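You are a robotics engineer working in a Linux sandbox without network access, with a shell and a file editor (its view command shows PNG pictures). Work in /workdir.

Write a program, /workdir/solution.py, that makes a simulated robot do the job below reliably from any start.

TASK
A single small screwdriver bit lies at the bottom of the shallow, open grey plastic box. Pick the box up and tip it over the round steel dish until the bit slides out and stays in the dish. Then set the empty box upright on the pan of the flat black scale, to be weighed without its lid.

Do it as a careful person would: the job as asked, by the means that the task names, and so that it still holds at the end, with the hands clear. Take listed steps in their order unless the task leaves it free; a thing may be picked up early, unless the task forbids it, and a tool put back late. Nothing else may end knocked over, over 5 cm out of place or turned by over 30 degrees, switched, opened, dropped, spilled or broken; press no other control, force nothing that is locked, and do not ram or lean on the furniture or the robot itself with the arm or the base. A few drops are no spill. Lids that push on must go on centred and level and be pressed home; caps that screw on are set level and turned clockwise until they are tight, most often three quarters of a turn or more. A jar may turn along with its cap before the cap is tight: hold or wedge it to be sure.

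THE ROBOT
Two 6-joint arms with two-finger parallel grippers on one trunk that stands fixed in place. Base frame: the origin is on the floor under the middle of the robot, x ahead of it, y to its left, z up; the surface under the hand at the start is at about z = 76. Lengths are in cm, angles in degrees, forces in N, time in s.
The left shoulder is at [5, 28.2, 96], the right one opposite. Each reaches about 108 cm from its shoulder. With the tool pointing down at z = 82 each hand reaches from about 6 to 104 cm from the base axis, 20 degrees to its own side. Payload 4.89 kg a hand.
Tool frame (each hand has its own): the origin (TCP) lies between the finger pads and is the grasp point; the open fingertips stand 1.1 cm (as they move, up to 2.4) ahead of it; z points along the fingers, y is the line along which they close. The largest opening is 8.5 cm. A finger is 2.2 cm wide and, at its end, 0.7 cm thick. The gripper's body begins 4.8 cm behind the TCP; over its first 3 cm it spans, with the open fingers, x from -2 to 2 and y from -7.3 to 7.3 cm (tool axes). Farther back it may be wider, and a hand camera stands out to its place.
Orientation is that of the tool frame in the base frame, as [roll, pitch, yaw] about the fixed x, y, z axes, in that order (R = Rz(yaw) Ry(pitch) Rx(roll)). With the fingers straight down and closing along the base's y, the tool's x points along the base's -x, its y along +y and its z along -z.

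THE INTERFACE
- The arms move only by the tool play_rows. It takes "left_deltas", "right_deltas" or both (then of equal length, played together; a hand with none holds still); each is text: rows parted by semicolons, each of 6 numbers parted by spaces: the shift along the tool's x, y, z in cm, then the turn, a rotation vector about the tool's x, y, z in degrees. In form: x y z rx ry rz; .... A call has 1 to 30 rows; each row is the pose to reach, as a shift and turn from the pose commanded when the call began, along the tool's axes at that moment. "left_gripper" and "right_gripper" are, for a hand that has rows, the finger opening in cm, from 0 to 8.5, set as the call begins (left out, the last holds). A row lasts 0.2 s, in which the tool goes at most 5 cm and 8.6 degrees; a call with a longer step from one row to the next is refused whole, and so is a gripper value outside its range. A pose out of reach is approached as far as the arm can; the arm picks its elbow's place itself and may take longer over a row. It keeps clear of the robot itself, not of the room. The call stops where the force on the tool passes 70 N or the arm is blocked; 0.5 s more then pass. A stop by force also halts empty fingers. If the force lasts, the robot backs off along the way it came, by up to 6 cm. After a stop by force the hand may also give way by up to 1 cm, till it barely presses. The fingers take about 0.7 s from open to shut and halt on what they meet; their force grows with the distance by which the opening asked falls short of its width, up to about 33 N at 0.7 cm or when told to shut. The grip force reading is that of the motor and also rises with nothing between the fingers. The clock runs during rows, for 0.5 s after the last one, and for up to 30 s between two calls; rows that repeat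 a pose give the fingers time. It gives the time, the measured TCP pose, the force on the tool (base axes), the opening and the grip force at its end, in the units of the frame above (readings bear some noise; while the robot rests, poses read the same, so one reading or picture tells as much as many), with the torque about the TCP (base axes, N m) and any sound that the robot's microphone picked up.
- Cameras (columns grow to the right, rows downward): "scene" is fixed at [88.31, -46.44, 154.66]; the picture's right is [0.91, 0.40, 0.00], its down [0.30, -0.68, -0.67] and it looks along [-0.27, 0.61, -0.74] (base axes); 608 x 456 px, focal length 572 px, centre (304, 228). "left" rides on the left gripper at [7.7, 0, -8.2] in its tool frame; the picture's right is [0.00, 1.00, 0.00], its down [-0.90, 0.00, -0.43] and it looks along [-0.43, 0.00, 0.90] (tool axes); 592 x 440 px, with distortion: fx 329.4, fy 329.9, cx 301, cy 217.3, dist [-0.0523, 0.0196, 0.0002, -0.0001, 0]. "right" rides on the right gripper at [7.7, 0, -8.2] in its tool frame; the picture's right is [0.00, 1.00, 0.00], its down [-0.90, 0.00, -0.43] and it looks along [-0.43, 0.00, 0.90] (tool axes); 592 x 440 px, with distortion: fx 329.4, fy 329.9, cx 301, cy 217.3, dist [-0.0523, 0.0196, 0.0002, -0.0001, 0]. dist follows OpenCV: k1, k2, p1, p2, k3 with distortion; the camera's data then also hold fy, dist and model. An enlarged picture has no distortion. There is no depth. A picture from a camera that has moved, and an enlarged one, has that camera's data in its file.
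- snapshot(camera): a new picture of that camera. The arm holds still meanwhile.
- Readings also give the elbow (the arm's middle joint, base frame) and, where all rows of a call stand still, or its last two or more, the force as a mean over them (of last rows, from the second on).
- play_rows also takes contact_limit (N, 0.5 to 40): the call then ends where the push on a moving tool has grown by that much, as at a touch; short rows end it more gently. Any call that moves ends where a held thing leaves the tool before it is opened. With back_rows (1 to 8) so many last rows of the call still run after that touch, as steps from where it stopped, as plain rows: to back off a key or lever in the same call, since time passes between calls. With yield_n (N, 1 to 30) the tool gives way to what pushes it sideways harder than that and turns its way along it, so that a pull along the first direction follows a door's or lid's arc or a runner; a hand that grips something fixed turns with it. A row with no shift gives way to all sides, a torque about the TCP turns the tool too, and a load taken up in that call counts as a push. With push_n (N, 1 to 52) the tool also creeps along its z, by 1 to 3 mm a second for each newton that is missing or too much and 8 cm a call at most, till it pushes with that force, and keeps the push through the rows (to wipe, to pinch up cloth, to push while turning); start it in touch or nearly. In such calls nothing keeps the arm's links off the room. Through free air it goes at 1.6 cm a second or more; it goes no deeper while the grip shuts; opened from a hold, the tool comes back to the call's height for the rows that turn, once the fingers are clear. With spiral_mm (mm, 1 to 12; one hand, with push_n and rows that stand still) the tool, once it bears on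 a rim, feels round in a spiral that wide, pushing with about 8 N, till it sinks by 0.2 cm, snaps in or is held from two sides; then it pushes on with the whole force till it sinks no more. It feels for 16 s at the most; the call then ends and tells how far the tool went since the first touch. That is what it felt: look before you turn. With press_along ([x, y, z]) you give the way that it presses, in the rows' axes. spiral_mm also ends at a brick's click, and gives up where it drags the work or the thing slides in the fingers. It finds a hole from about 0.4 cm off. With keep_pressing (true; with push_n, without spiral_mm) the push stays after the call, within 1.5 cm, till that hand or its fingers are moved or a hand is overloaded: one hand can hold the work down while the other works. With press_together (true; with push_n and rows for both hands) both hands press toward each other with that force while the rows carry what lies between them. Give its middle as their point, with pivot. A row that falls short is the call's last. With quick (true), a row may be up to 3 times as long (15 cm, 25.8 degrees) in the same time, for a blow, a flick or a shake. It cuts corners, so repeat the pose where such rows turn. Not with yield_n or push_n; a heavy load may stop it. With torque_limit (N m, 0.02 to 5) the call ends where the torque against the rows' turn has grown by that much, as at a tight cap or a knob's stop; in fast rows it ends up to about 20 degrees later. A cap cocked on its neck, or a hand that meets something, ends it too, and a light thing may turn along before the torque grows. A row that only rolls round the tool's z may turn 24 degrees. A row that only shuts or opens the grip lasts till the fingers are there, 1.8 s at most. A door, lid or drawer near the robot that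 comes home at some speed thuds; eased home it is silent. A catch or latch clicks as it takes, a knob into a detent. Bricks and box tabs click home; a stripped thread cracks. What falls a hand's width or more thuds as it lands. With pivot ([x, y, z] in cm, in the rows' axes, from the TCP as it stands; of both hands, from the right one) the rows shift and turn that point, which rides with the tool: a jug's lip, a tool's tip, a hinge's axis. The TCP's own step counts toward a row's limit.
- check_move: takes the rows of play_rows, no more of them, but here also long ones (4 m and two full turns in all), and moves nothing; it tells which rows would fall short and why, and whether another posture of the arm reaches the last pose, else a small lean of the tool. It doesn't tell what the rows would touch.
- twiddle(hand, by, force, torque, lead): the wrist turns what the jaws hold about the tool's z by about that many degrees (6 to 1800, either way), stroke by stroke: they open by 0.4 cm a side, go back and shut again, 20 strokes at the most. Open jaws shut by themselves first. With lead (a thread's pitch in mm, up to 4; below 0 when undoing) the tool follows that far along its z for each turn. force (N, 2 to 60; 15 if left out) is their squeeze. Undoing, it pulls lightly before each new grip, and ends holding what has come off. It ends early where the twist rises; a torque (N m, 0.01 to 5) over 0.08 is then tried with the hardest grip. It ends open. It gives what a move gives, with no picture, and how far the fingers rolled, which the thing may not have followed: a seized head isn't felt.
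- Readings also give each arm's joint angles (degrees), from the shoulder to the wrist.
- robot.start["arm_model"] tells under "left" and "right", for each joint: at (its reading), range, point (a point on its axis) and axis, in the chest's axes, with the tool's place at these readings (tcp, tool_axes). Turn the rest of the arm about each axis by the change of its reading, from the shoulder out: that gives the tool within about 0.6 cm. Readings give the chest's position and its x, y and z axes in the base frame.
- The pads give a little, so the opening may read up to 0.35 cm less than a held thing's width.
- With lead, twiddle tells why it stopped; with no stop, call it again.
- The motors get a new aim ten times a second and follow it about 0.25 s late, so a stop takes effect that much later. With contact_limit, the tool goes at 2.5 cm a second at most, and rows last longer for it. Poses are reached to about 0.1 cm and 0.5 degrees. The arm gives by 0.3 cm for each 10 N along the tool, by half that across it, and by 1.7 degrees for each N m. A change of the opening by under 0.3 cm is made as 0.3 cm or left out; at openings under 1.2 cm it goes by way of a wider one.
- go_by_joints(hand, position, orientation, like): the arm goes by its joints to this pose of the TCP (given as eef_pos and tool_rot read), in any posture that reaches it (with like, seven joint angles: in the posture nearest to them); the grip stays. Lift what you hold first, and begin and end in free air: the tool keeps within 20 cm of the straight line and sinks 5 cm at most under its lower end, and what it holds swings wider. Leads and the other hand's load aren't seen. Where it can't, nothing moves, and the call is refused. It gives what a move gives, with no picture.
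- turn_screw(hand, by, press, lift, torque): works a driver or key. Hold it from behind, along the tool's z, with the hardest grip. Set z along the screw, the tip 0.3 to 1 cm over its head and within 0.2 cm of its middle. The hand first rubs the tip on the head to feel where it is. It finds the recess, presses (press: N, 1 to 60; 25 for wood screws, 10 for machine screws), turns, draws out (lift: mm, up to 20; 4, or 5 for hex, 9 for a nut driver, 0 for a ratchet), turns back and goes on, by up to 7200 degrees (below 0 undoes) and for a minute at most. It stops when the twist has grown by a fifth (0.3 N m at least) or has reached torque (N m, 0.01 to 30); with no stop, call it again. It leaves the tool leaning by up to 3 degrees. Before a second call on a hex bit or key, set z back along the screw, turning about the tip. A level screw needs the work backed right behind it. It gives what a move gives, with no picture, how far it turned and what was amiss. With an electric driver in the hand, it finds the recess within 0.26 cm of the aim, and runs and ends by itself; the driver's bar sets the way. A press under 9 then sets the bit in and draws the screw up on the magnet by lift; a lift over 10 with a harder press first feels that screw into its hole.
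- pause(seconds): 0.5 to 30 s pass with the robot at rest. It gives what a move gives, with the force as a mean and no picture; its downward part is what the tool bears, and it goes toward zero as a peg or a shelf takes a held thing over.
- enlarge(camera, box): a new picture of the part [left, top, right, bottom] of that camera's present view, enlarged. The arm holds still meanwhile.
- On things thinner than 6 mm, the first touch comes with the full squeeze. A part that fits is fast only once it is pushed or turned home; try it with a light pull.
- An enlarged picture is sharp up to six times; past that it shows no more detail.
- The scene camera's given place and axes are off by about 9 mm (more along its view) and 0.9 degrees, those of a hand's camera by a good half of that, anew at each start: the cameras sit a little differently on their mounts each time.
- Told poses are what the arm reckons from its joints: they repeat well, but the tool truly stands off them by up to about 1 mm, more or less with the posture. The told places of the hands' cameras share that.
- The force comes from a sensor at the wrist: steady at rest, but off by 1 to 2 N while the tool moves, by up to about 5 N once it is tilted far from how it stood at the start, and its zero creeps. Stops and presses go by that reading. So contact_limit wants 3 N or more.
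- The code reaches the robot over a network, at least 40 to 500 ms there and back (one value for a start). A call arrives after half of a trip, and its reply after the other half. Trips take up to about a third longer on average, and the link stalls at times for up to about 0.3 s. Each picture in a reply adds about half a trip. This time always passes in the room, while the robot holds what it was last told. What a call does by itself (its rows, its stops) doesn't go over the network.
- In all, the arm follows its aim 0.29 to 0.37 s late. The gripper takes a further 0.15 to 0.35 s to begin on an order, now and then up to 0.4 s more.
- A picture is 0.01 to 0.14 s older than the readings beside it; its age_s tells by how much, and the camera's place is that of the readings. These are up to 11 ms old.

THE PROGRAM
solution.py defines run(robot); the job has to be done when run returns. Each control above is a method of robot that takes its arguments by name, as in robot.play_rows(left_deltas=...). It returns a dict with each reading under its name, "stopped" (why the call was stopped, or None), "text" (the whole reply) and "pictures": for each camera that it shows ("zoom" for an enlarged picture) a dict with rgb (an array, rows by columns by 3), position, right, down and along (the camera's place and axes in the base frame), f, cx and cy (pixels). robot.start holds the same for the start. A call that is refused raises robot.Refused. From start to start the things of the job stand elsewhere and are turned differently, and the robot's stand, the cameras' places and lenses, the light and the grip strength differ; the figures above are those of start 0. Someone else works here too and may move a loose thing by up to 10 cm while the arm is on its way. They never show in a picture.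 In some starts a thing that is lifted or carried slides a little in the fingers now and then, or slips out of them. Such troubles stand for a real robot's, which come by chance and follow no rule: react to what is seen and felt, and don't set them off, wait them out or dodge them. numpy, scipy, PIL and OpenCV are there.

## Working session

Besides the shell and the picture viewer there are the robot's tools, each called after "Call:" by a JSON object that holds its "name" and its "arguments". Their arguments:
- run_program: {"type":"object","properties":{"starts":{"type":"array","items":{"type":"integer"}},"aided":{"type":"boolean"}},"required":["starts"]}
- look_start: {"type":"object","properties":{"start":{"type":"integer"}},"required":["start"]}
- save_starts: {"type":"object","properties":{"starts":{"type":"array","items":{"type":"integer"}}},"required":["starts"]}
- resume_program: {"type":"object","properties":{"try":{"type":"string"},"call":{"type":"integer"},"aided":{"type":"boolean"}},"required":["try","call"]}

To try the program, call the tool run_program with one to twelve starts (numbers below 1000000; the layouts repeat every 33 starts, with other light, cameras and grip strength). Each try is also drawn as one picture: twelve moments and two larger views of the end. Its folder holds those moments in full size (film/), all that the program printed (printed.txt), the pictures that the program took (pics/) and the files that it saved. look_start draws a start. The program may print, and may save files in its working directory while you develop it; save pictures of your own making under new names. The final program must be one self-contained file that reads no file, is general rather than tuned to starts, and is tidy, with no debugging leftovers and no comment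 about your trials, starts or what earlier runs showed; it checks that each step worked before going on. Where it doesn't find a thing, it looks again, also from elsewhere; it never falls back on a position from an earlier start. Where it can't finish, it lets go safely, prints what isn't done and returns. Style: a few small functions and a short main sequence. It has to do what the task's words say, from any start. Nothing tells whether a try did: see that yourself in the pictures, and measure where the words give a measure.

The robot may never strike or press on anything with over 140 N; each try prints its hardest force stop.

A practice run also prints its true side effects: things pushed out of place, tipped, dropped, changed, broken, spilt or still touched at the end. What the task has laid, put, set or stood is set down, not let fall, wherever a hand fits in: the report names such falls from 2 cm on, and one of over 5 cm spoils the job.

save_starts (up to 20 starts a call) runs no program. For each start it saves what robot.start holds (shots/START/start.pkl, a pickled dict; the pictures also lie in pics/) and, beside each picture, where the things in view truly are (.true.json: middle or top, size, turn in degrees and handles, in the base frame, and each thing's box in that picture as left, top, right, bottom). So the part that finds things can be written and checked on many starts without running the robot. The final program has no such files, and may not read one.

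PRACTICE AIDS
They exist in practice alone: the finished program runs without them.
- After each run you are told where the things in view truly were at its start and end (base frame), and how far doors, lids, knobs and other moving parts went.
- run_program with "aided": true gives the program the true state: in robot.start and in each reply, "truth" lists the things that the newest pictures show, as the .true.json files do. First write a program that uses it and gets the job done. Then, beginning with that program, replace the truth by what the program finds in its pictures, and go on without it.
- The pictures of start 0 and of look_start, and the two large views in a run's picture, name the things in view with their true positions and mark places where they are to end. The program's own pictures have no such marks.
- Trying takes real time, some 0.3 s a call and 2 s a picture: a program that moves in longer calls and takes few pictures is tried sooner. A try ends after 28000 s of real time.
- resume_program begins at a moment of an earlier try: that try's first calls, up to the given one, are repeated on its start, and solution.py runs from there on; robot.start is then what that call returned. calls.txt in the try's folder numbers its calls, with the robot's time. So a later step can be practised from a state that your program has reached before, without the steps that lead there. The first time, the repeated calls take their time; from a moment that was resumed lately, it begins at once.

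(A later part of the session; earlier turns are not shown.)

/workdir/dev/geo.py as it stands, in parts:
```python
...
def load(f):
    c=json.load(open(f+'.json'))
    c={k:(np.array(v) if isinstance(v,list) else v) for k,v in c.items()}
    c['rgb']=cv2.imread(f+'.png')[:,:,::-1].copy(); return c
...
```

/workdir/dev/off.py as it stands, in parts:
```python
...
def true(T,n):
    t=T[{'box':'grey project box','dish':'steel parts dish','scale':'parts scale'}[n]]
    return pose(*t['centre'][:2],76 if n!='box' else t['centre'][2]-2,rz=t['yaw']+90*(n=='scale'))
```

View /workdir/pics/slides.jpg

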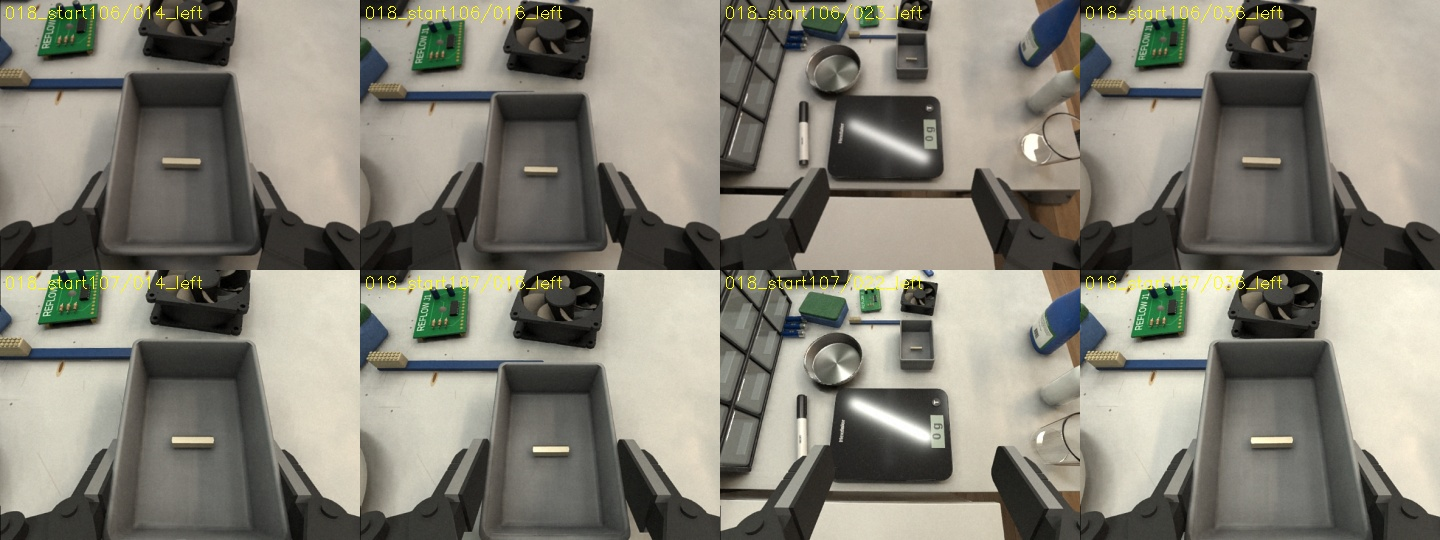

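View /workdir/pics/ends.jpg

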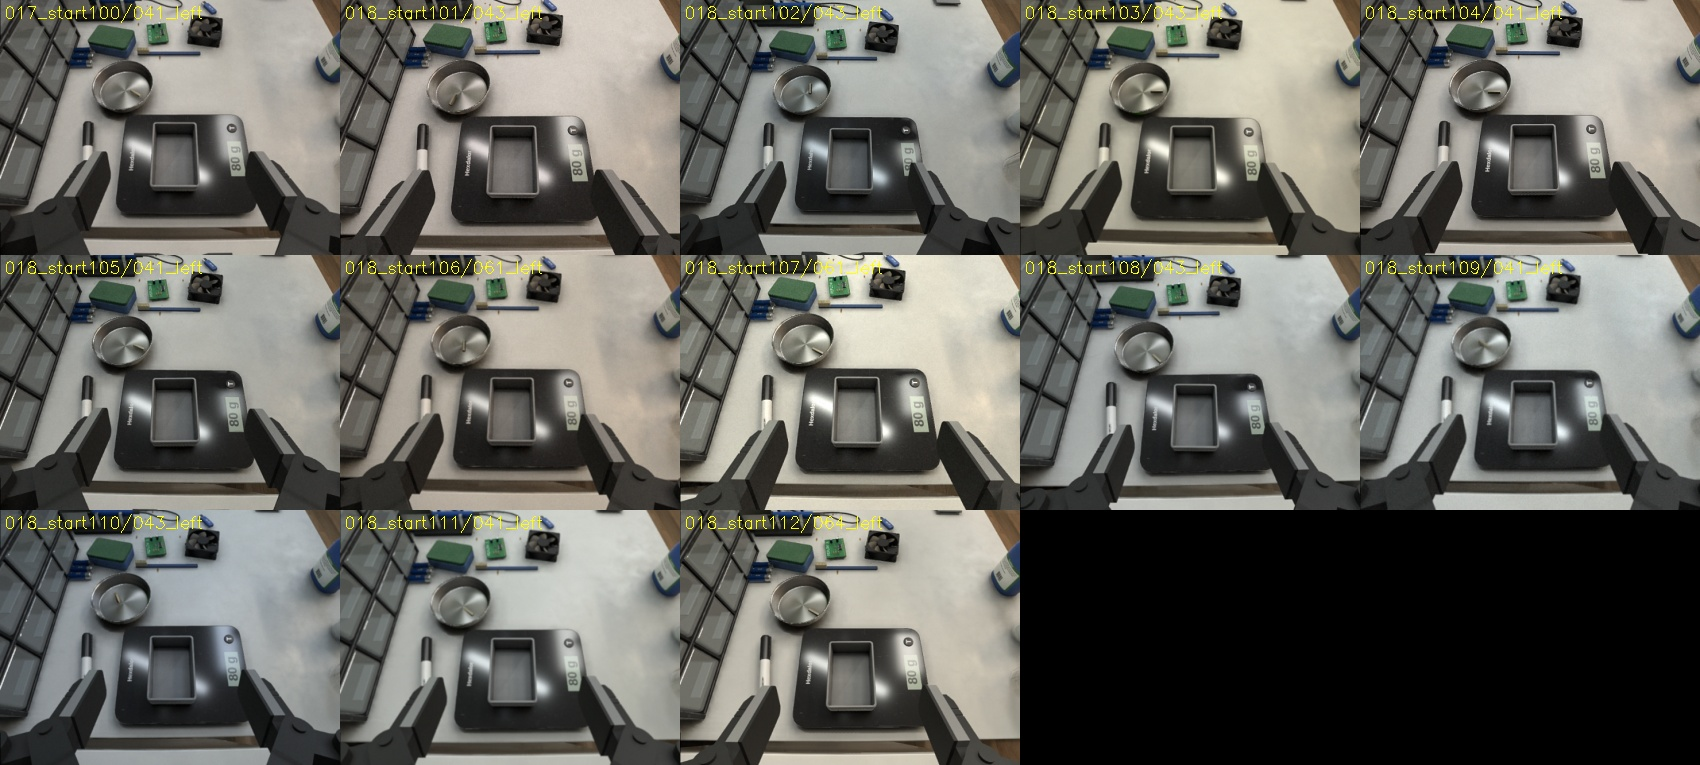

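```bash
cd /workdir && python3 - <<'E'
import glob,json,collections
lay=collections.defaultdict(list)
for s in range(40):
    for f in sorted(glob.glob(f'shots/{s}/**/*.true.json',recursive=True)):
        t=json.load(open(f))
        t=t if isinstance(t,list) else t.get('things',t)
        hit=[x for x in t if 'grey project box' in json.dumps(x)]
        if hit:
            h=hit[0]
            lay[str(h.get('middle',h))].append(s); break
for k,v in lay.items(): print(k,v)
E
```

```text
{'name': 'grey project box', 'centre': [73.0, -4.0, 78.0], 'size': [10.0, 7.0, 4.0], 'yaw': -90.0, 'tilt': 0, 'foot_top_z': [76.0, 80.0], 'box': [48, 233, 142, 289]} [0]
{'name': 'grey project box', 'centre': [78.0, -4.0, 78.0], 'size': [10.0, 7.0, 4.0], 'yaw': -90.0, 'tilt': 0, 'foot_top_z': [76.0, 80.0], 'box': [81, 288, 149, 340]} [1]
{'name': 'grey project box', 'centre': [78.0, -14.0, 78.0], 'size': [10.0, 7.0, 4.0], 'yaw': -90.0, 'tilt': 0, 'foot_top_z': [76.0, 80.0], 'box': [79, 249, 155, 296]} [2]
{'name': 'grey project box', 'centre': [73.0, -14.0, 78.0], 'size': [10.0, 7.0, 4.0], 'yaw': -90.0, 'tilt': 0, 'foot_top_z': [76.0, 80.0], 'box': [75, 213, 155, 263]} [3]
{'name': 'grey project box', 'centre': [83.0, -9.0, 78.0], 'size': [10.0, 7.0, 4.0], 'yaw': -90.0, 'tilt': 0, 'foot_top_z': [76.0, 80.0], 'box': [57, 313, 129, 363]} [4]
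{'name': 'grey project box', 'centre': [83.0, -4.0, 78.0], 'size': [10.0, 7.0, 4.0], 'yaw': -90.0, 'tilt': 0, 'foot_top_z': [76.0, 80.0], 'box': [37, 281, 120, 330]} [5]
{'name': 'grey project box', 'centre': [73.0, -9.0, 78.0], 'size': [10.0, 7.0, 4.0], 'yaw': -90.0, 'tilt': 0, 'foot_top_z': [76.0, 80.0], 'box': [73, 242, 162, 297]} [6]
{'name': 'grey project box', 'centre': [78.0, -9.0, 78.0], 'size': [10.0, 7.0, 4.0], 'yaw': -90.0, 'tilt': 0, 'foot_top_z': [76.0, 80.0], 'box': [43, 211, 138, 268]} [7]
{'name': 'grey project box', 'centre': [78.0, -4.0, 78.0], 'size': [10.0, 7.0, 4.0], 'yaw': -90.0, 'tilt': 0, 'foot_top_z': [76.0, 80.0], 'box': [69, 228, 161, 284]} [8]
{'name': 'grey project box', 'centre': [78.0, -14.0, 78.0], 'size': [10.0, 7.0, 4.0], 'yaw': -90.0, 'tilt': 0, 'foot_top_z': [76.0, 80.0], 'box': [56, 264, 138, 315]} [9]
{'name': 'grey project box', 'centre': [73.0, -14.0, 78.0], 'size': [10.0, 7.0, 4.0], 'yaw': -90.0, 'tilt': 0, 'foot_top_z': [76.0, 80.0], 'box': [33, 236, 118, 287]} [10]
{'name': 'grey project box', 'centre': [83.0, -9.0, 78.0], 'size': [10.0, 7.0, 4.0], 'yaw': -90.0, 'tilt': 0, 'foot_top_z': [76.0, 80.0], 'box': [52, 272, 132, 322]} [11]
{'name': 'grey project box', 'centre': [83.0, -4.0, 78.0], 'size': [10.0, 7.0, 4.0], 'yaw': -90.0, 'tilt': 0, 'foot_top_z': [76.0, 80.0], 'box': [160, 304, 182, 354]} [12]
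{'name': 'grey project box', 'centre': [73.0, -9.0, 78.0], 'size': [10.0, 7.0, 4.0], 'yaw': -90.0, 'tilt': 0, 'foot_top_z': [76.0, 80.0], 'box': [45, 243, 135, 297]} [13]
{'name': 'grey project box', 'centre': [78.0, -9.0, 78.0], 'size': [10.0, 7.0, 4.0], 'yaw': -90.0, 'tilt': 0, 'foot_top_z': [76.0, 80.0], 'box': [81, 276, 153, 332]} [14]
{'name': 'grey project box', 'centre': [78.0, -14.0, 78.0], 'size': [10.0, 7.0, 4.0], 'yaw': -90.0, 'tilt': 0, 'foot_top_z': [76.0, 80.0], 'box': [-1, 240, 75, 297]} [15]
{'name': 'grey project box', 'centre': [73.0, -14.0, 78.0], 'size': [10.0, 7.0, 4.0], 'yaw': -90.0, 'tilt': 0, 'foot_top_z': [76.0, 80.0], 'box': [-1, 210, 100, 270]} [16]
{'name': 'grey project box', 'centre': [83.0, -9.0, 78.0], 'size': [10.0, 7.0, 4.0], 'yaw': -90.0, 'tilt': 0, 'foot_top_z': [76.0, 80.0], 'box': [23, 272, 109, 322]} [17]
{'name': 'grey project box', 'centre': [83.0, -4.0, 78.0], 'size': [10.0, 7.0, 4.0], 'yaw': -90.0, 'tilt': 0, 'foot_top_z': [76.0, 80.0], 'box': [89, 279, 162, 326]} [18]
{'name': 'grey project box', 'centre': [73.0, -9.0, 78.0], 'size': [10.0, 7.0, 4.0], 'yaw': -90.0, 'tilt': 0, 'foot_top_z': [76.0, 80.0], 'box': [72, 231, 149, 278]} [19]
{'name': 'grey project box', 'centre': [78.0, -9.0, 78.0], 'size': [10.0, 7.0, 4.0], 'yaw': -90.0, 'tilt': 0, 'foot_top_z': [76.0, 80.0], 'box': [25, 263, 117, 316]} [20]
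{'name': 'grey project box', 'centre': [78.0, -14.0, 78.0], 'size': [10.0, 7.0, 4.0], 'yaw': -90.0, 'tilt': 0, 'foot_top_z': [76.0, 80.0], 'box': [80, 251, 155, 297]} [21]
{'name': 'grey project box', 'centre': [73.0, -14.0, 78.0], 'size': [10.0, 7.0, 4.0], 'yaw': -90.0, 'tilt': 0, 'foot_top_z': [76.0, 80.0], 'box': [17, 224, 123, 285]} [22]
{'name': 'grey project box', 'centre': [83.0, -9.0, 78.0], 'size': [10.0, 7.0, 4.0], 'yaw': -90.0, 'tilt': 0, 'foot_top_z': [76.0, 80.0], 'box': [66, 297, 137, 344]} [23]
{'name': 'grey project box', 'centre': [83.0, -4.0, 78.0], 'size': [10.0, 7.0, 4.0], 'yaw': -90.0, 'tilt': 0, 'foot_top_z': [76.0, 80.0], 'box': [47, 297, 122, 347]} [24]
{'name': 'grey project box', 'centre': [73.0, -9.0, 78.0], 'size': [10.0, 7.0, 4.0], 'yaw': -90.0, 'tilt': 0, 'foot_top_z': [76.0, 80.0], 'box': [80, 241, 168, 295]} [25]
{'name': 'grey project box', 'centre': [78.0, -9.0, 78.0], 'size': [10.0, 7.0, 4.0], 'yaw': -90.0, 'tilt': 0, 'foot_top_z': [76.0, 80.0], 'box': [105, 264, 180, 314]} [26]
{'name': 'grey project box', 'centre': [83.0, -4.0, 78.0], 'size': [10.0, 7.0, 4.0], 'yaw': -90.0, 'tilt': 0, 'foot_top_z': [76.0, 80.0], 'box': [72, 249, 158, 304]} [27]
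{'name': 'grey project box', 'centre': [73.0, -9.0, 78.0], 'size': [10.0, 7.0, 4.0], 'yaw': -90.0, 'tilt': 0, 'foot_top_z': [76.0, 80.0], 'box': [25, 257, 120, 313]} [28]
{'name': 'grey project box', 'centre': [78.0, -9.0, 78.0], 'size': [10.0, 7.0, 4.0], 'yaw': -90.0, 'tilt': 0, 'foot_top_z': [76.0, 80.0], 'box': [91, 266, 171, 319]} [29]
{'name': 'grey project box', 'centre': [73.0, -9.0, 78.0], 'size': [10.0, 7.0, 4.0], 'yaw': -90.0, 'tilt': 0, 'foot_top_z': [76.0, 80.0], 'box': [85, 232, 172, 286]} [30]
{'name': 'grey project box', 'centre': [78.0, -9.0, 78.0], 'size': [10.0, 7.0, 4.0], 'yaw': -90.0, 'tilt': 0, 'foot_top_z': [76.0, 80.0], 'box': [79, 270, 159, 322]} [31]
{'name': 'grey project box', 'centre': [78.0, -9.0, 78.0], 'size': [10.0, 7.0, 4.0], 'yaw': -90.0, 'tilt': 0, 'foot_top_z': [76.0, 80.0], 'box': [105, 256, 181, 305]} [32]
{'name': 'grey project box', 'centre': [73.0, -4.0, 78.0], 'size': [10.0, 7.0, 4.0], 'yaw': -90.0, 'tilt': 0, 'foot_top_z': [76.0, 80.0], 'box': [41, 210, 130, 262]} [33]
{'name': 'grey project box', 'centre': [78.0, -4.0, 78.0], 'size': [10.0, 7.0, 4.0], 'yaw': -90.0, 'tilt': 0, 'foot_top_z': [76.0, 80.0], 'box': [-1, 212, 76, 268]} [34]
{'name': 'grey project box', 'centre': [78.0, -14.0, 78.0], 'size': [10.0, 7.0, 4.0], 'yaw': -90.0, 'tilt': 0, 'foot_top_z': [76.0, 80.0], 'box': [80, 252, 157, 304]} [35]
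{'name': 'grey project box', 'centre': [73.0, -14.0, 78.0], 'size': [10.0, 7.0, 4.0], 'yaw': -90.0, 'tilt': 0, 'foot_top_z': [76.0, 80.0], 'box': [22, 248, 123, 307]} [36]
{'name': 'grey project box', 'centre': [83.0, -9.0, 78.0], 'size': [10.0, 7.0, 4.0], 'yaw': -90.0, 'tilt': 0, 'foot_top_z': [76.0, 80.0], 'box': [12, 263, 110, 320]} [37]
{'name': 'grey project box', 'centre': [83.0, -4.0, 78.0], 'size': [10.0, 7.0, 4.0], 'yaw': -90.0, 'tilt': 0, 'foot_top_z': [76.0, 80.0], 'box': [62, 284, 141, 337]} [38]
{'name': 'grey project box', 'centre': [73.0, -9.0, 78.0], 'size': [10.0, 7.0, 4.0], 'yaw': -90.0, 'tilt': 0, 'foot_top_z': [76.0, 80.0], 'box': [56, 237, 137, 285]} [39]
```

Call:
{"name": "run_program", "arguments": {"starts": [132,165,113,114,115,116,117,118,119,123,126,133]}}

```text
start 132: the program ran to its end; ended at 68 s after 34 calls; force stops 0; side effects: none; picture: runs/019_start132/film.png
truly, at the start (base frame, cm): grey project box middle [73.0, -4.0, 78.0], turned -90.0 degrees; steel parts dish middle [90.0, 0.0, 77.7], turned -90.0 degrees; parts scale pan top [79.8, 14.5, 77.8], turned -90.0 degrees; screen cleaner bottle trigger middle [44.0, -2.9, 94.0], turned to -0.0 degrees (shut 0.0, open 20.0); lid middle [45.0, 7.0, 88.7], turned -90.0 degrees; rinsing glass middle [48.0, 17.0, 80.6], turned -90.0 degrees; alcohol bottle middle [45.0, 7.0, 82.6], turned -90.0 degrees; screen cleaner bottle middle [44.0, -6.0, 87.2], turned -90.0 degrees; parts scale tare button middle [69.4, 9.0, 77.9], slid to -0.0 (shut 0.0, open 0.2); parts scale middle [78.0, 14.5, 76.9], turned -90.0 degrees; project box lid middle [50.0, -40.0, 76.5], turned -90.0 degrees; fan rotor middle [72.0, -18.0, 77.4], turned to -0.0 degrees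 (shut 0.0, open 360.0); usb stick middle [70.0, -29.0, 76.4], turned -60.0 degrees; computer fan middle [72.2, -18.0, 77.3], turned -100.0 degrees
truly, at the end (base frame, cm): grey project box middle [79.9, 15.1, 79.8], turned -90.0 degrees; steel parts dish middle [90.0, 0.0, 77.7], turned -90.0 degrees; parts scale pan top [79.8, 14.5, 77.8], turned -90.0 degrees; parts scale middle [78.0, 14.5, 76.9], turned -90.0 degrees; parts scale tare button middle [69.4, 9.0, 77.9], slid to -0.0 (shut 0.0, open 0.2); marker pen middle [95.0, 14.0, 76.9], turned -80.0 degrees; screen cleaner bottle trigger middle [44.0, -2.9, 94.0], turned to -0.0 degrees (shut 0.0, open 20.0); top left parts cabinet drawer middle [111.3, 16.5, 100.8], slid to 0.0 (shut 0.0, open 12.5); second left parts cabinet drawer middle [111.3, 16.5, 93.5], slid to 0.0 (shut 0.0, open 12.5); screwdriver bit middle [90.0, -1.2, 77.4], turned 27.0 degrees; third left parts cabinet drawer middle [111.3, 16.5, 86.2], slid to 0.0 (shut 0.0, open 12.5); top second parts cabinet drawer middle [111.3, 6.8, 100.8], slid to 0.0 (shut 0.0, open 12.5); second second parts cabinet drawer middle [111.3, 6.8, 93.5], slid to 0.0 (shut 0.0, open 12.5); screen cleaner bottle middle [44.0, -6.0, 87.2], turned -90.0 degrees; third second parts cabinet drawer middle [111.3, 6.8, 86.2], slid to 0.0 (shut 0.0, open 12.5); bottom left parts cabinet drawer middle [111.3, 16.5, 78.9], slid to 0.0 (shut 0.0, open 12.5)
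truly, parts that move: screen cleaner bottle trigger turns from 0 (shut) to 20 (open) degrees: -0 at the start, -0 to -0 on the way, -0 at the end; parts scale tare button slides from 0 (shut) to 2 (open) mm: -0 at the start, -0 to -0 on the way, -0 at the end; fan rotor turns from 0 (shut) to 360 (open) degrees: -0 at the start, -0 to -0 on the way, -0 at the end; top left parts cabinet drawer slides from 0 (shut) to 125 (open) mm: 0 at the start, 0 to 0 on the way, 0 at the end; second left parts cabinet drawer slides from 0 (shut) to 125 (open) mm: 0 at the start, 0 to 0 on the way, 0 at the end; top second parts cabinet drawer slides from 0 (shut) to 125 (open) mm: 0 at the start, 0 to 0 on the way, 0 at the end; second second parts cabinet drawer slides from 0 (shut) to 125 (open) mm: 0 at the start, 0 to 0 on the way, 0 at the end; third left parts cabinet drawer slides from 0 (shut) to 125 (open) mm: 0 at the start, 0 to 0 on the way, 0 at the end

start 165: the program ran to its end; ended at 57 s after 34 calls; force stops 0; side effects: none; picture: runs/019_start165/film.png
truly, at the start (base frame, cm): grey project box middle [73.0, -4.0, 78.0], turned -90.0 degrees; steel parts dish middle [90.0, 0.0, 77.7], turned -90.0 degrees; parts scale pan top [79.8, 14.5, 77.8], turned -90.0 degrees; rinsing glass middle [48.0, 17.0, 80.6], turned -90.0 degrees; lid middle [45.0, 7.0, 88.7], turned -90.0 degrees; screen cleaner bottle trigger middle [44.0, -2.9, 94.0], turned to -0.0 degrees (shut 0.0, open 20.0); usb stick middle [70.0, -29.0, 76.4], turned -60.0 degrees; fan rotor middle [72.0, -18.0, 77.4], turned to -0.0 degrees (shut 0.0, open 360.0); computer fan middle [72.2, -18.0, 77.3], turned -100.0 degrees; parts scale tare button middle [69.4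, 9.0, 77.9], slid to -0.0 (shut 0.0, open 0.2); parts scale middle [78.0, 14.5, 76.9], turned -90.0 degrees; screen cleaner bottle middle [44.0, -6.0, 87.2], turned -90.0 degrees; alcohol bottle middle [45.0, 7.0, 82.6], turned -90.0 degrees; soldering station plug middle [77.0, -47.0, 79.3], turned 0.0 degrees; project box lid middle [50.0, -40.0, 76.5], turned -90.0 degrees; repair board middle [84.0, -18.0, 76.9], turned -82.0 degrees
truly, at the end (base frame, cm): grey project box middle [79.9, 14.5, 79.8], turned -89.0 degrees; steel parts dish middle [90.0, 0.0, 77.7], turned -90.0 degrees; parts scale pan top [79.8, 14.5, 77.8], turned -90.0 degrees; parts scale middle [78.0, 14.5, 76.9], turned -90.0 degrees; parts scale tare button middle [69.4, 9.0, 77.9], slid to -0.0 (shut 0.0, open 0.2); marker pen middle [95.0, 14.0, 76.9], turned -80.0 degrees; screwdriver bit middle [88.5, 3.1, 77.4], turned 22.0 degrees; third left parts cabinet drawer middle [111.3, 16.5, 86.2], slid to 0.0 (shut 0.0, open 12.5); top second parts cabinet drawer middle [111.3, 6.8, 100.8], slid to 0.0 (shut 0.0, open 12.5); screen cleaner bottle trigger middle [44.0, -2.9, 94.0], turned to -0.0 degrees (shut 0.0, open 20.0); usb stick middle [70.0, -29.0, 76.4], turned -60.0 degrees; third second parts cabinet drawer middle [111.3, 6.8, 86.2], slid to 0.0 (shut 0.0, open 12.5); fan rotor middle [72.0, -18.0, 77.4], turned to -0.0 degrees (shut 0.0, open 360.0); bottom left parts cabinet drawer middle [111.3, 16.5, 78.9], slid to 0.0 (shut 0.0, open 12.5); computer fan middle [72.2, -18.0, 77.3], turned -100.0 degrees; rinsing glass middle [48.0, 17.0, 80.6], turned -90.0 degrees
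truly, parts that move: screen cleaner bottle trigger turns from 0 (shut) to 20 (open) degrees: -0 at the start, -0 to -0 on the way, -0 at the end; fan rotor turns from 0 (shut) to 360 (open) degrees: -0 at the start, -0 to -0 on the way, -0 at the end; parts scale tare button slides from 0 (shut) to 2 (open) mm: -0 at the start, -0 to -0 on the way, -0 at the end; top second parts cabinet drawer slides from 0 (shut) to 125 (open) mm: 0 at the start, 0 to 0 on the way, 0 at the end; third left parts cabinet drawer slides from 0 (shut) to 125 (open) mm: 0 at the start, 0 to 0 on the way, 0 at the end; third second parts cabinet drawer slides from 0 (shut) to 125 (open) mm: 0 at the start, 0 to 0 on the way, 0 at the end; second left parts cabinet drawer slides from 0 (shut) to 125 (open) mm: 0 at the start, 0 to 0 on the way, 0 at the end; second second parts cabinet drawer slides from 0 (shut) to 125 (open) mm: 0 at the start, 0 to 0 on the way, 0 at the end

start 113: the program ran to its end; ended at 63 s after 34 calls; force stops 0; side effects: none; picture: runs/019_start113/film.png
truly, at the start (base frame, cm): grey project box middle [78.0, -9.0, 78.0], turned -90.0 degrees; steel parts dish middle [95.0, -5.0, 77.7], turned -90.0 degrees; parts scale pan top [84.8, 9.5, 77.8], turned -90.0 degrees; screen cleaner bottle trigger middle [49.0, -7.9, 94.0], turned to -0.0 degrees (shut 0.0, open 20.0); screen cleaner bottle middle [49.0, -11.0, 87.2], turned -90.0 degrees; lid middle [50.0, 2.0, 88.7], turned -90.0 degrees; rinsing glass middle [53.0, 12.0, 80.6], turned -90.0 degrees; alcohol bottle middle [50.0, 2.0, 82.6], turned -90.0 degrees; parts scale tare button middle [74.4, 4.0, 77.9], slid to -0.0 (shut 0.0, open 0.2); project box lid middle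 [55.0, -45.0, 76.5], turned -90.0 degrees; fan rotor middle [77.0, -23.0, 77.4], turned to -0.0 degrees (shut 0.0, open 360.0); computer fan middle [77.2, -23.0, 77.3], turned -100.0 degrees; usb stick middle [75.0, -34.0, 76.4], turned -60.0 degrees; parts scale middle [83.0, 9.5, 76.9], turned -90.0 degrees; screwdriver bit middle [78.0, -9.0, 76.7], turned -90.0 degrees
truly, at the end (base frame, cm): grey project box middle [84.9, 10.3, 79.8], turned -90.0 degrees; steel parts dish middle [95.0, -5.0, 77.7], turned -90.0 degrees; parts scale pan top [84.8, 9.5, 77.8], turned -90.0 degrees; screen cleaner bottle trigger middle [49.0, -7.9, 94.0], turned to -0.0 degrees (shut 0.0, open 20.0); parts scale middle [83.0, 9.5, 76.9], turned -90.0 degrees; screen cleaner bottle middle [49.0, -11.0, 87.2], turned -90.0 degrees; parts scale tare button middle [74.4, 4.0, 77.9], slid to -0.0 (shut 0.0, open 0.2); marker pen middle [100.0, 9.0, 76.9], turned -80.0 degrees; screwdriver bit middle [92.2, -2.5, 77.4], turned 122.0 degrees; lid middle [50.0, 2.0, 88.7], turned -90.0 degrees; top left parts cabinet drawer middle [116.3, 11.5, 100.8], slid to 0.0 (shut 0.0, open 12.5); second left parts cabinet drawer middle [116.3, 11.5, 93.5], slid to 0.0 (shut 0.0, open 12.5); third left parts cabinet drawer middle [116.3, 11.5, 86.2], slid to 0.0 (shut 0.0, open 12.5); alcohol bottle middle [50.0, 2.0, 82.6], turned -90.0 degrees; second second parts cabinet drawer middle [116.3, 1.8, 93.5], slid to 0.0 (shut 0.0, open 12.5); third second parts cabinet drawer middle [116.3, 1.8, 86.2], slid to 0.0 (shut 0.0, open 12.5)
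truly, parts that move: screen cleaner bottle trigger turns from 0 (shut) to 20 (open) degrees: -0 at the start, -0 to -0 on the way, -0 at the end; parts scale tare button slides from 0 (shut) to 2 (open) mm: -0 at the start, -0 to -0 on the way, -0 at the end; fan rotor turns from 0 (shut) to 360 (open) degrees: -0 at the start, -0 to -0 on the way, -0 at the end; top left parts cabinet drawer slides from 0 (shut) to 125 (open) mm: 0 at the start, 0 to 0 on the way, 0 at the end; second left parts cabinet drawer slides from 0 (shut) to 125 (open) mm: 0 at the start, 0 to 0 on the way, 0 at the end; third second parts cabinet drawer slides from 0 (shut) to 125 (open) mm: 0 at the start, 0 to 0 on the way, 0 at the end; bottom second parts cabinet drawer slides from 0 (shut) to 125 (open) mm: 0 at the start, 0 to 0 on the way, 0 at the end; second second parts cabinet drawer slides from 0 (shut) to 125 (open) mm: 0 at the start, 0 to 0 on the way, 0 at the end

start 114: the program ran to its end; ended at 54 s after 34 calls; force stops 0; side effects: none; picture: runs/019_start114/film.png
truly, at the start (base frame, cm): grey project box middle [78.0, -14.0, 78.0], turned -90.0 degrees; steel parts dish middle [95.0, -10.0, 77.7], turned -90.0 degrees; parts scale pan top [84.8, 4.5, 77.8], turned -90.0 degrees; screen cleaner bottle trigger middle [49.0, -12.9, 94.0], turned to -0.0 degrees (shut 0.0, open 20.0); screen cleaner bottle middle [49.0, -16.0, 87.2], turned -90.0 degrees; lid middle [50.0, -3.0, 88.7], turned -90.0 degrees; usb stick middle [75.0, -39.0, 76.4], turned -60.0 degrees; fan rotor middle [77.0, -28.0, 77.4], turned to -0.0 degrees (shut 0.0, open 360.0); project box lid middle [55.0, -50.0, 76.5], turned -90.0 degrees; computer fan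 middle [77.2, -28.0, 77.3], turned -100.0 degrees; rinsing glass middle [53.0, 7.0, 80.6], turned -90.0 degrees; alcohol bottle middle [50.0, -3.0, 82.6], turned -90.0 degrees; soldering station plug middle [82.0, -57.0, 79.3], turned 0.0 degrees
truly, at the end (base frame, cm): grey project box middle [84.8, 4.9, 79.8], turned -91.0 degrees; steel parts dish middle [95.0, -10.0, 77.7], turned -90.0 degrees; parts scale pan top [84.8, 4.5, 77.8], turned -90.0 degrees; parts scale middle [83.0, 4.5, 76.9], turned -90.0 degrees; parts scale tare button middle [74.4, -1.0, 77.9], slid to -0.0 (shut 0.0, open 0.2); marker pen middle [100.0, 4.0, 76.9], turned -80.0 degrees; screwdriver bit middle [92.7, -7.6, 77.4], turned -172.0 degrees; top left parts cabinet drawer middle [116.3, 6.5, 100.8], slid to 0.0 (shut 0.0, open 12.5); second left parts cabinet drawer middle [116.3, 6.5, 93.5], slid to 0.0 (shut 0.0, open 12.5); screen cleaner bottle trigger middle [49.0, -12.9, 94.0], turned to -0.0 degrees (shut 0.0, open 20.0); third left parts cabinet drawer middle [116.3, 6.5, 86.2], slid to 0.0 (shut 0.0, open 12.5); top second parts cabinet drawer middle [116.3, -3.2, 100.8], slid to 0.0 (shut 0.0, open 12.5); second second parts cabinet drawer middle [116.3, -3.2, 93.5], slid to 0.0 (shut 0.0, open 12.5); screen cleaner bottle middle [49.0, -16.0, 87.2], turned -90.0 degrees; third second parts cabinet drawer middle [116.3, -3.2, 86.2], slid to 0.0 (shut 0.0, open 12.5); bottom left parts cabinet drawer middle [116.3, 6.5, 78.9], slid to 0.0 (shut 0.0, open 12.5)
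truly, parts that move: screen cleaner bottle trigger turns from 0 (shut) to 20 (open) degrees: -0 at the start, -0 to -0 on the way, -0 at the end; fan rotor turns from 0 (shut) to 360 (open) degrees: -0 at the start, -0 to -0 on the way, -0 at the end; parts scale tare button slides from 0 (shut) to 2 (open) mm: -0 at the start, -0 to -0 on the way, -0 at the end; top left parts cabinet drawer slides from 0 (shut) to 125 (open) mm: 0 at the start, 0 to 0 on the way, 0 at the end; top white drawer unit drawer slides from 0 (shut) to 475 (open) mm: 0 at the start, 0 to 0 on the way, 0 at the end; second left parts cabinet drawer slides from 0 (shut) to 125 (open) mm: 0 at the start, 0 to 0 on the way, 0 at the end; third second parts cabinet drawer slides from 0 (shut) to 125 (open) mm: 0 at the start, 0 to 0 on the way, 0 at the end; bottom second parts cabinet drawer slides from 0 (shut) to 125 (open) mm: 0 at the start, 0 to 0 on the way, 0 at the end

start 115: the program ran to its end; ended at 62 s after 34 calls; force stops 0; side effects: none; picture: runs/019_start115/film.png
truly, at the start (base frame, cm): grey project box middle [73.0, -14.0, 78.0], turned -90.0 degrees; steel parts dish middle [90.0, -10.0, 77.7], turned -90.0 degrees; parts scale pan top [79.8, 4.5, 77.8], turned -90.0 degrees; screen cleaner bottle trigger middle [44.0, -12.9, 94.0], turned to -0.0 degrees (shut 0.0, open 20.0); lid middle [45.0, -3.0, 88.7], turned -90.0 degrees; rinsing glass middle [48.0, 7.0, 80.6], turned -90.0 degrees; screen cleaner bottle middle [44.0, -16.0, 87.2], turned -90.0 degrees; alcohol bottle middle [45.0, -3.0, 82.6], turned -90.0 degrees; fan rotor middle [72.0, -28.0, 77.4], turned to -0.0 degrees (shut 0.0, open 360.0); computer fan middle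 [72.2, -28.0, 77.3], turned -100.0 degrees; usb stick middle [70.0, -39.0, 76.4], turned -60.0 degrees; parts scale tare button middle [69.4, -1.0, 77.9], slid to -0.0 (shut 0.0, open 0.2); screwdriver bit middle [73.0, -14.0, 76.7], turned -90.0 degrees; project box lid middle [50.0, -50.0, 76.5], turned -90.0 degrees
truly, at the end (base frame, cm): grey project box middle [79.9, 5.2, 79.8], turned -89.0 degrees; steel parts dish middle [90.0, -10.0, 77.7], turned -90.0 degrees; parts scale pan top [79.8, 4.5, 77.8], turned -90.0 degrees; parts scale middle [78.0, 4.5, 76.9], turned -90.0 degrees; parts scale tare button middle [69.4, -1.0, 77.9], slid to -0.0 (shut 0.0, open 0.2); marker pen middle [95.0, 4.0, 76.9], turned -80.0 degrees; screen cleaner bottle trigger middle [44.0, -12.9, 94.0], turned to -0.0 degrees (shut 0.0, open 20.0); screwdriver bit middle [88.9, -7.3, 77.4], turned 20.0 degrees; top left parts cabinet drawer middle [111.3, 6.5, 100.8], slid to 0.0 (shut 0.0, open 12.5); second left parts cabinet drawer middle [111.3, 6.5, 93.5], slid to 0.0 (shut 0.0, open 12.5); third left parts cabinet drawer middle [111.3, 6.5, 86.2], slid to 0.0 (shut 0.0, open 12.5); screen cleaner bottle middle [44.0, -16.0, 87.2], turned -90.0 degrees; top second parts cabinet drawer middle [111.3, -3.2, 100.8], slid to 0.0 (shut 0.0, open 12.5); second second parts cabinet drawer middle [111.3, -3.2, 93.5], slid to 0.0 (shut 0.0, open 12.5); third second parts cabinet drawer middle [111.3, -3.2, 86.2], slid to 0.0 (shut 0.0, open 12.5); bottom left parts cabinet drawer middle [111.3, 6.5, 78.9], slid to 0.0 (shut 0.0, open 12.5)
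truly, parts that move: screen cleaner bottle trigger turns from 0 (shut) to 20 (open) degrees: -0 at the start, -0 to -0 on the way, -0 at the end; fan rotor turns from 0 (shut) to 360 (open) degrees: -0 at the start, -0 to -0 on the way, -0 at the end; parts scale tare button slides from 0 (shut) to 2 (open) mm: -0 at the start, -0 to -0 on the way, -0 at the end; top left parts cabinet drawer slides from 0 (shut) to 125 (open) mm: 0 at the start, 0 to 0 on the way, 0 at the end; second left parts cabinet drawer slides from 0 (shut) to 125 (open) mm: 0 at the start, 0 to 0 on the way, 0 at the end; third left parts cabinet drawer slides from 0 (shut) to 125 (open) mm: 0 at the start, 0 to 0 on the way, 0 at the end; top white drawer unit drawer slides from 0 (shut) to 475 (open) mm: 0 at the start, 0 to 0 on the way, 0 at the end; top second parts cabinet drawer slides from 0 (shut) to 125 (open) mm: 0 at the start, 0 to 0 on the way, 0 at the end

start 116: the program ran to its end; ended at 65 s after 34 calls; force stops 0; side effects: none; picture: runs/019_start116/film.png
truly, at the start (base frame, cm): grey project box middle [83.0, -9.0, 78.0], turned -90.0 degrees; steel parts dish middle [100.0, -5.0, 77.7], turned -90.0 degrees; parts scale pan top [89.8, 9.5, 77.8], turned -90.0 degrees; screen cleaner bottle trigger middle [54.0, -7.9, 94.0], turned to -0.0 degrees (shut 0.0, open 20.0); screen cleaner bottle middle [54.0, -11.0, 87.2], turned -90.0 degrees; lid middle [55.0, 2.0, 88.7], turned -90.0 degrees; rinsing glass middle [58.0, 12.0, 80.6], turned -90.0 degrees; alcohol bottle middle [55.0, 2.0, 82.6], turned -90.0 degrees; project box lid middle [60.0, -45.0, 76.5], turned -90.0 degrees
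truly, at the end (base frame, cm): grey project box middle [89.8, 10.1, 79.8], turned -90.0 degrees; steel parts dish middle [100.0, -5.0, 77.7], turned -90.0 degrees; parts scale pan top [89.8, 9.5, 77.8], turned -90.0 degrees; parts scale middle [88.0, 9.5, 76.9], turned -90.0 degrees; parts scale tare button middle [79.4, 4.0, 77.9], slid to -0.0 (shut 0.0, open 0.2); screen cleaner bottle trigger middle [54.0, -7.9, 94.0], turned to -0.0 degrees (shut 0.0, open 20.0); marker pen middle [105.0, 9.0, 76.9], turned -80.0 degrees; top left parts cabinet drawer middle [121.3, 11.6, 100.8], slid to 0.0 (shut 0.0, open 12.5); screwdriver bit middle [98.1, -6.3, 77.4], turned 113.0 degrees; second left parts cabinet drawer middle [121.3, 11.6, 93.5], slid to 0.0 (shut 0.0, open 12.5); screen cleaner bottle middle [54.0, -11.0, 87.2], turned -90.0 degrees; third left parts cabinet drawer middle [121.3, 11.6, 86.2], slid to 0.0 (shut 0.0, open 12.5); top second parts cabinet drawer middle [121.3, 1.9, 100.8], slid to 0.0 (shut 0.0, open 12.5); second second parts cabinet drawer middle [121.3, 1.9, 93.5], slid to 0.0 (shut 0.0, open 12.5); third second parts cabinet drawer middle [121.3, 1.9, 86.2], slid to 0.0 (shut 0.0, open 12.5); rinsing glass middle [58.0, 12.0, 80.6], turned -90.0 degrees
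truly, parts that move: screen cleaner bottle trigger turns from 0 (shut) to 20 (open) degrees: -0 at the start, -0 to -0 on the way, -0 at the end; parts scale tare button slides from 0 (shut) to 2 (open) mm: -0 at the start, -0 to -0 on the way, -0 at the end; top left parts cabinet drawer slides from 0 (shut) to 125 (open) mm: 0 at the start, 0 to 0 on the way, 0 at the end; second left parts cabinet drawer slides from 0 (shut) to 125 (open) mm: 0 at the start, 0 to 0 on the way, 0 at the end; top white drawer unit drawer slides from 0 (shut) to 475 (open) mm: 0 at the start, 0 to 0 on the way, 0 at the end; fan rotor turns from 0 (shut) to 360 (open) degrees: -0 at the start, -0 to -0 on the way, -0 at the end; third second parts cabinet drawer slides from 0 (shut) to 125 (open) mm: 0 at the start, 0 to 0 on the way, 0 at the end; bottom second parts cabinet drawer slides from 0 (shut) to 125 (open) mm: 0 at the start, 0 to 0 on the way, 0 at the end

start 117: the program ran to its end; ended at 85 s after 50 calls; force stops 0; side effects: none; picture: runs/019_start117/film.png
truly, at the start (base frame, cm): grey project box middle [83.0, -4.0, 78.0], turned -90.0 degrees; steel parts dish middle [100.0, 0.0, 77.7], turned -90.0 degrees; parts scale pan top [89.8, 14.5, 77.8], turned -90.0 degrees; screen cleaner bottle trigger middle [54.0, -2.9, 94.0], turned to -0.0 degrees (shut 0.0, open 20.0); lid middle [55.0, 7.0, 88.7], turned -90.0 degrees; screen cleaner bottle middle [54.0, -6.0, 87.2], turned -90.0 degrees; alcohol bottle middle [55.0, 7.0, 82.6], turned -90.0 degrees; rinsing glass middle [58.0, 17.0, 80.6], turned -90.0 degrees; parts scale tare button middle [79.4, 9.0, 77.9], slid to -0.0 (shut 0.0, open 0.2); project box lid middle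 [60.0, -40.0, 76.5], turned -90.0 degrees; fan rotor middle [82.0, -18.0, 77.4], turned to -0.0 degrees (shut 0.0, open 360.0)
truly, at the end (base frame, cm): grey project box middle [89.8, 14.5, 79.8], turned -90.0 degrees; steel parts dish middle [100.0, 0.0, 77.7], turned -90.0 degrees; parts scale pan top [89.8, 14.5, 77.8], turned -90.0 degrees; parts scale middle [88.0, 14.5, 76.9], turned -90.0 degrees; screen cleaner bottle trigger middle [54.0, -2.9, 94.0], turned to -0.0 degrees (shut 0.0, open 20.0); parts scale tare button middle [79.4, 9.0, 77.9], slid to -0.0 (shut 0.0, open 0.2); marker pen middle [105.0, 14.0, 76.9], turned -80.0 degrees; screen cleaner bottle middle [54.0, -6.0, 87.2], turned -90.0 degrees; screwdriver bit middle [97.8, 1.0, 77.4], turned 33.0 degrees; top left parts cabinet drawer middle [121.3, 16.5, 100.8], slid to 0.0 (shut 0.0, open 12.5); second left parts cabinet drawer middle [121.3, 16.5, 93.5], slid to 0.0 (shut 0.0, open 12.5); lid middle [55.0, 7.0, 88.7], turned -90.0 degrees; third left parts cabinet drawer middle [121.3, 16.5, 86.2], slid to 0.0 (shut 0.0, open 12.5); top second parts cabinet drawer middle [121.3, 6.8, 100.8], slid to 0.0 (shut 0.0, open 12.5); second second parts cabinet drawer middle [121.3, 6.8, 93.5], slid to 0.0 (shut 0.0, open 12.5); third second parts cabinet drawer middle [121.3, 6.8, 86.2], slid to 0.0 (shut 0.0, open 12.5)
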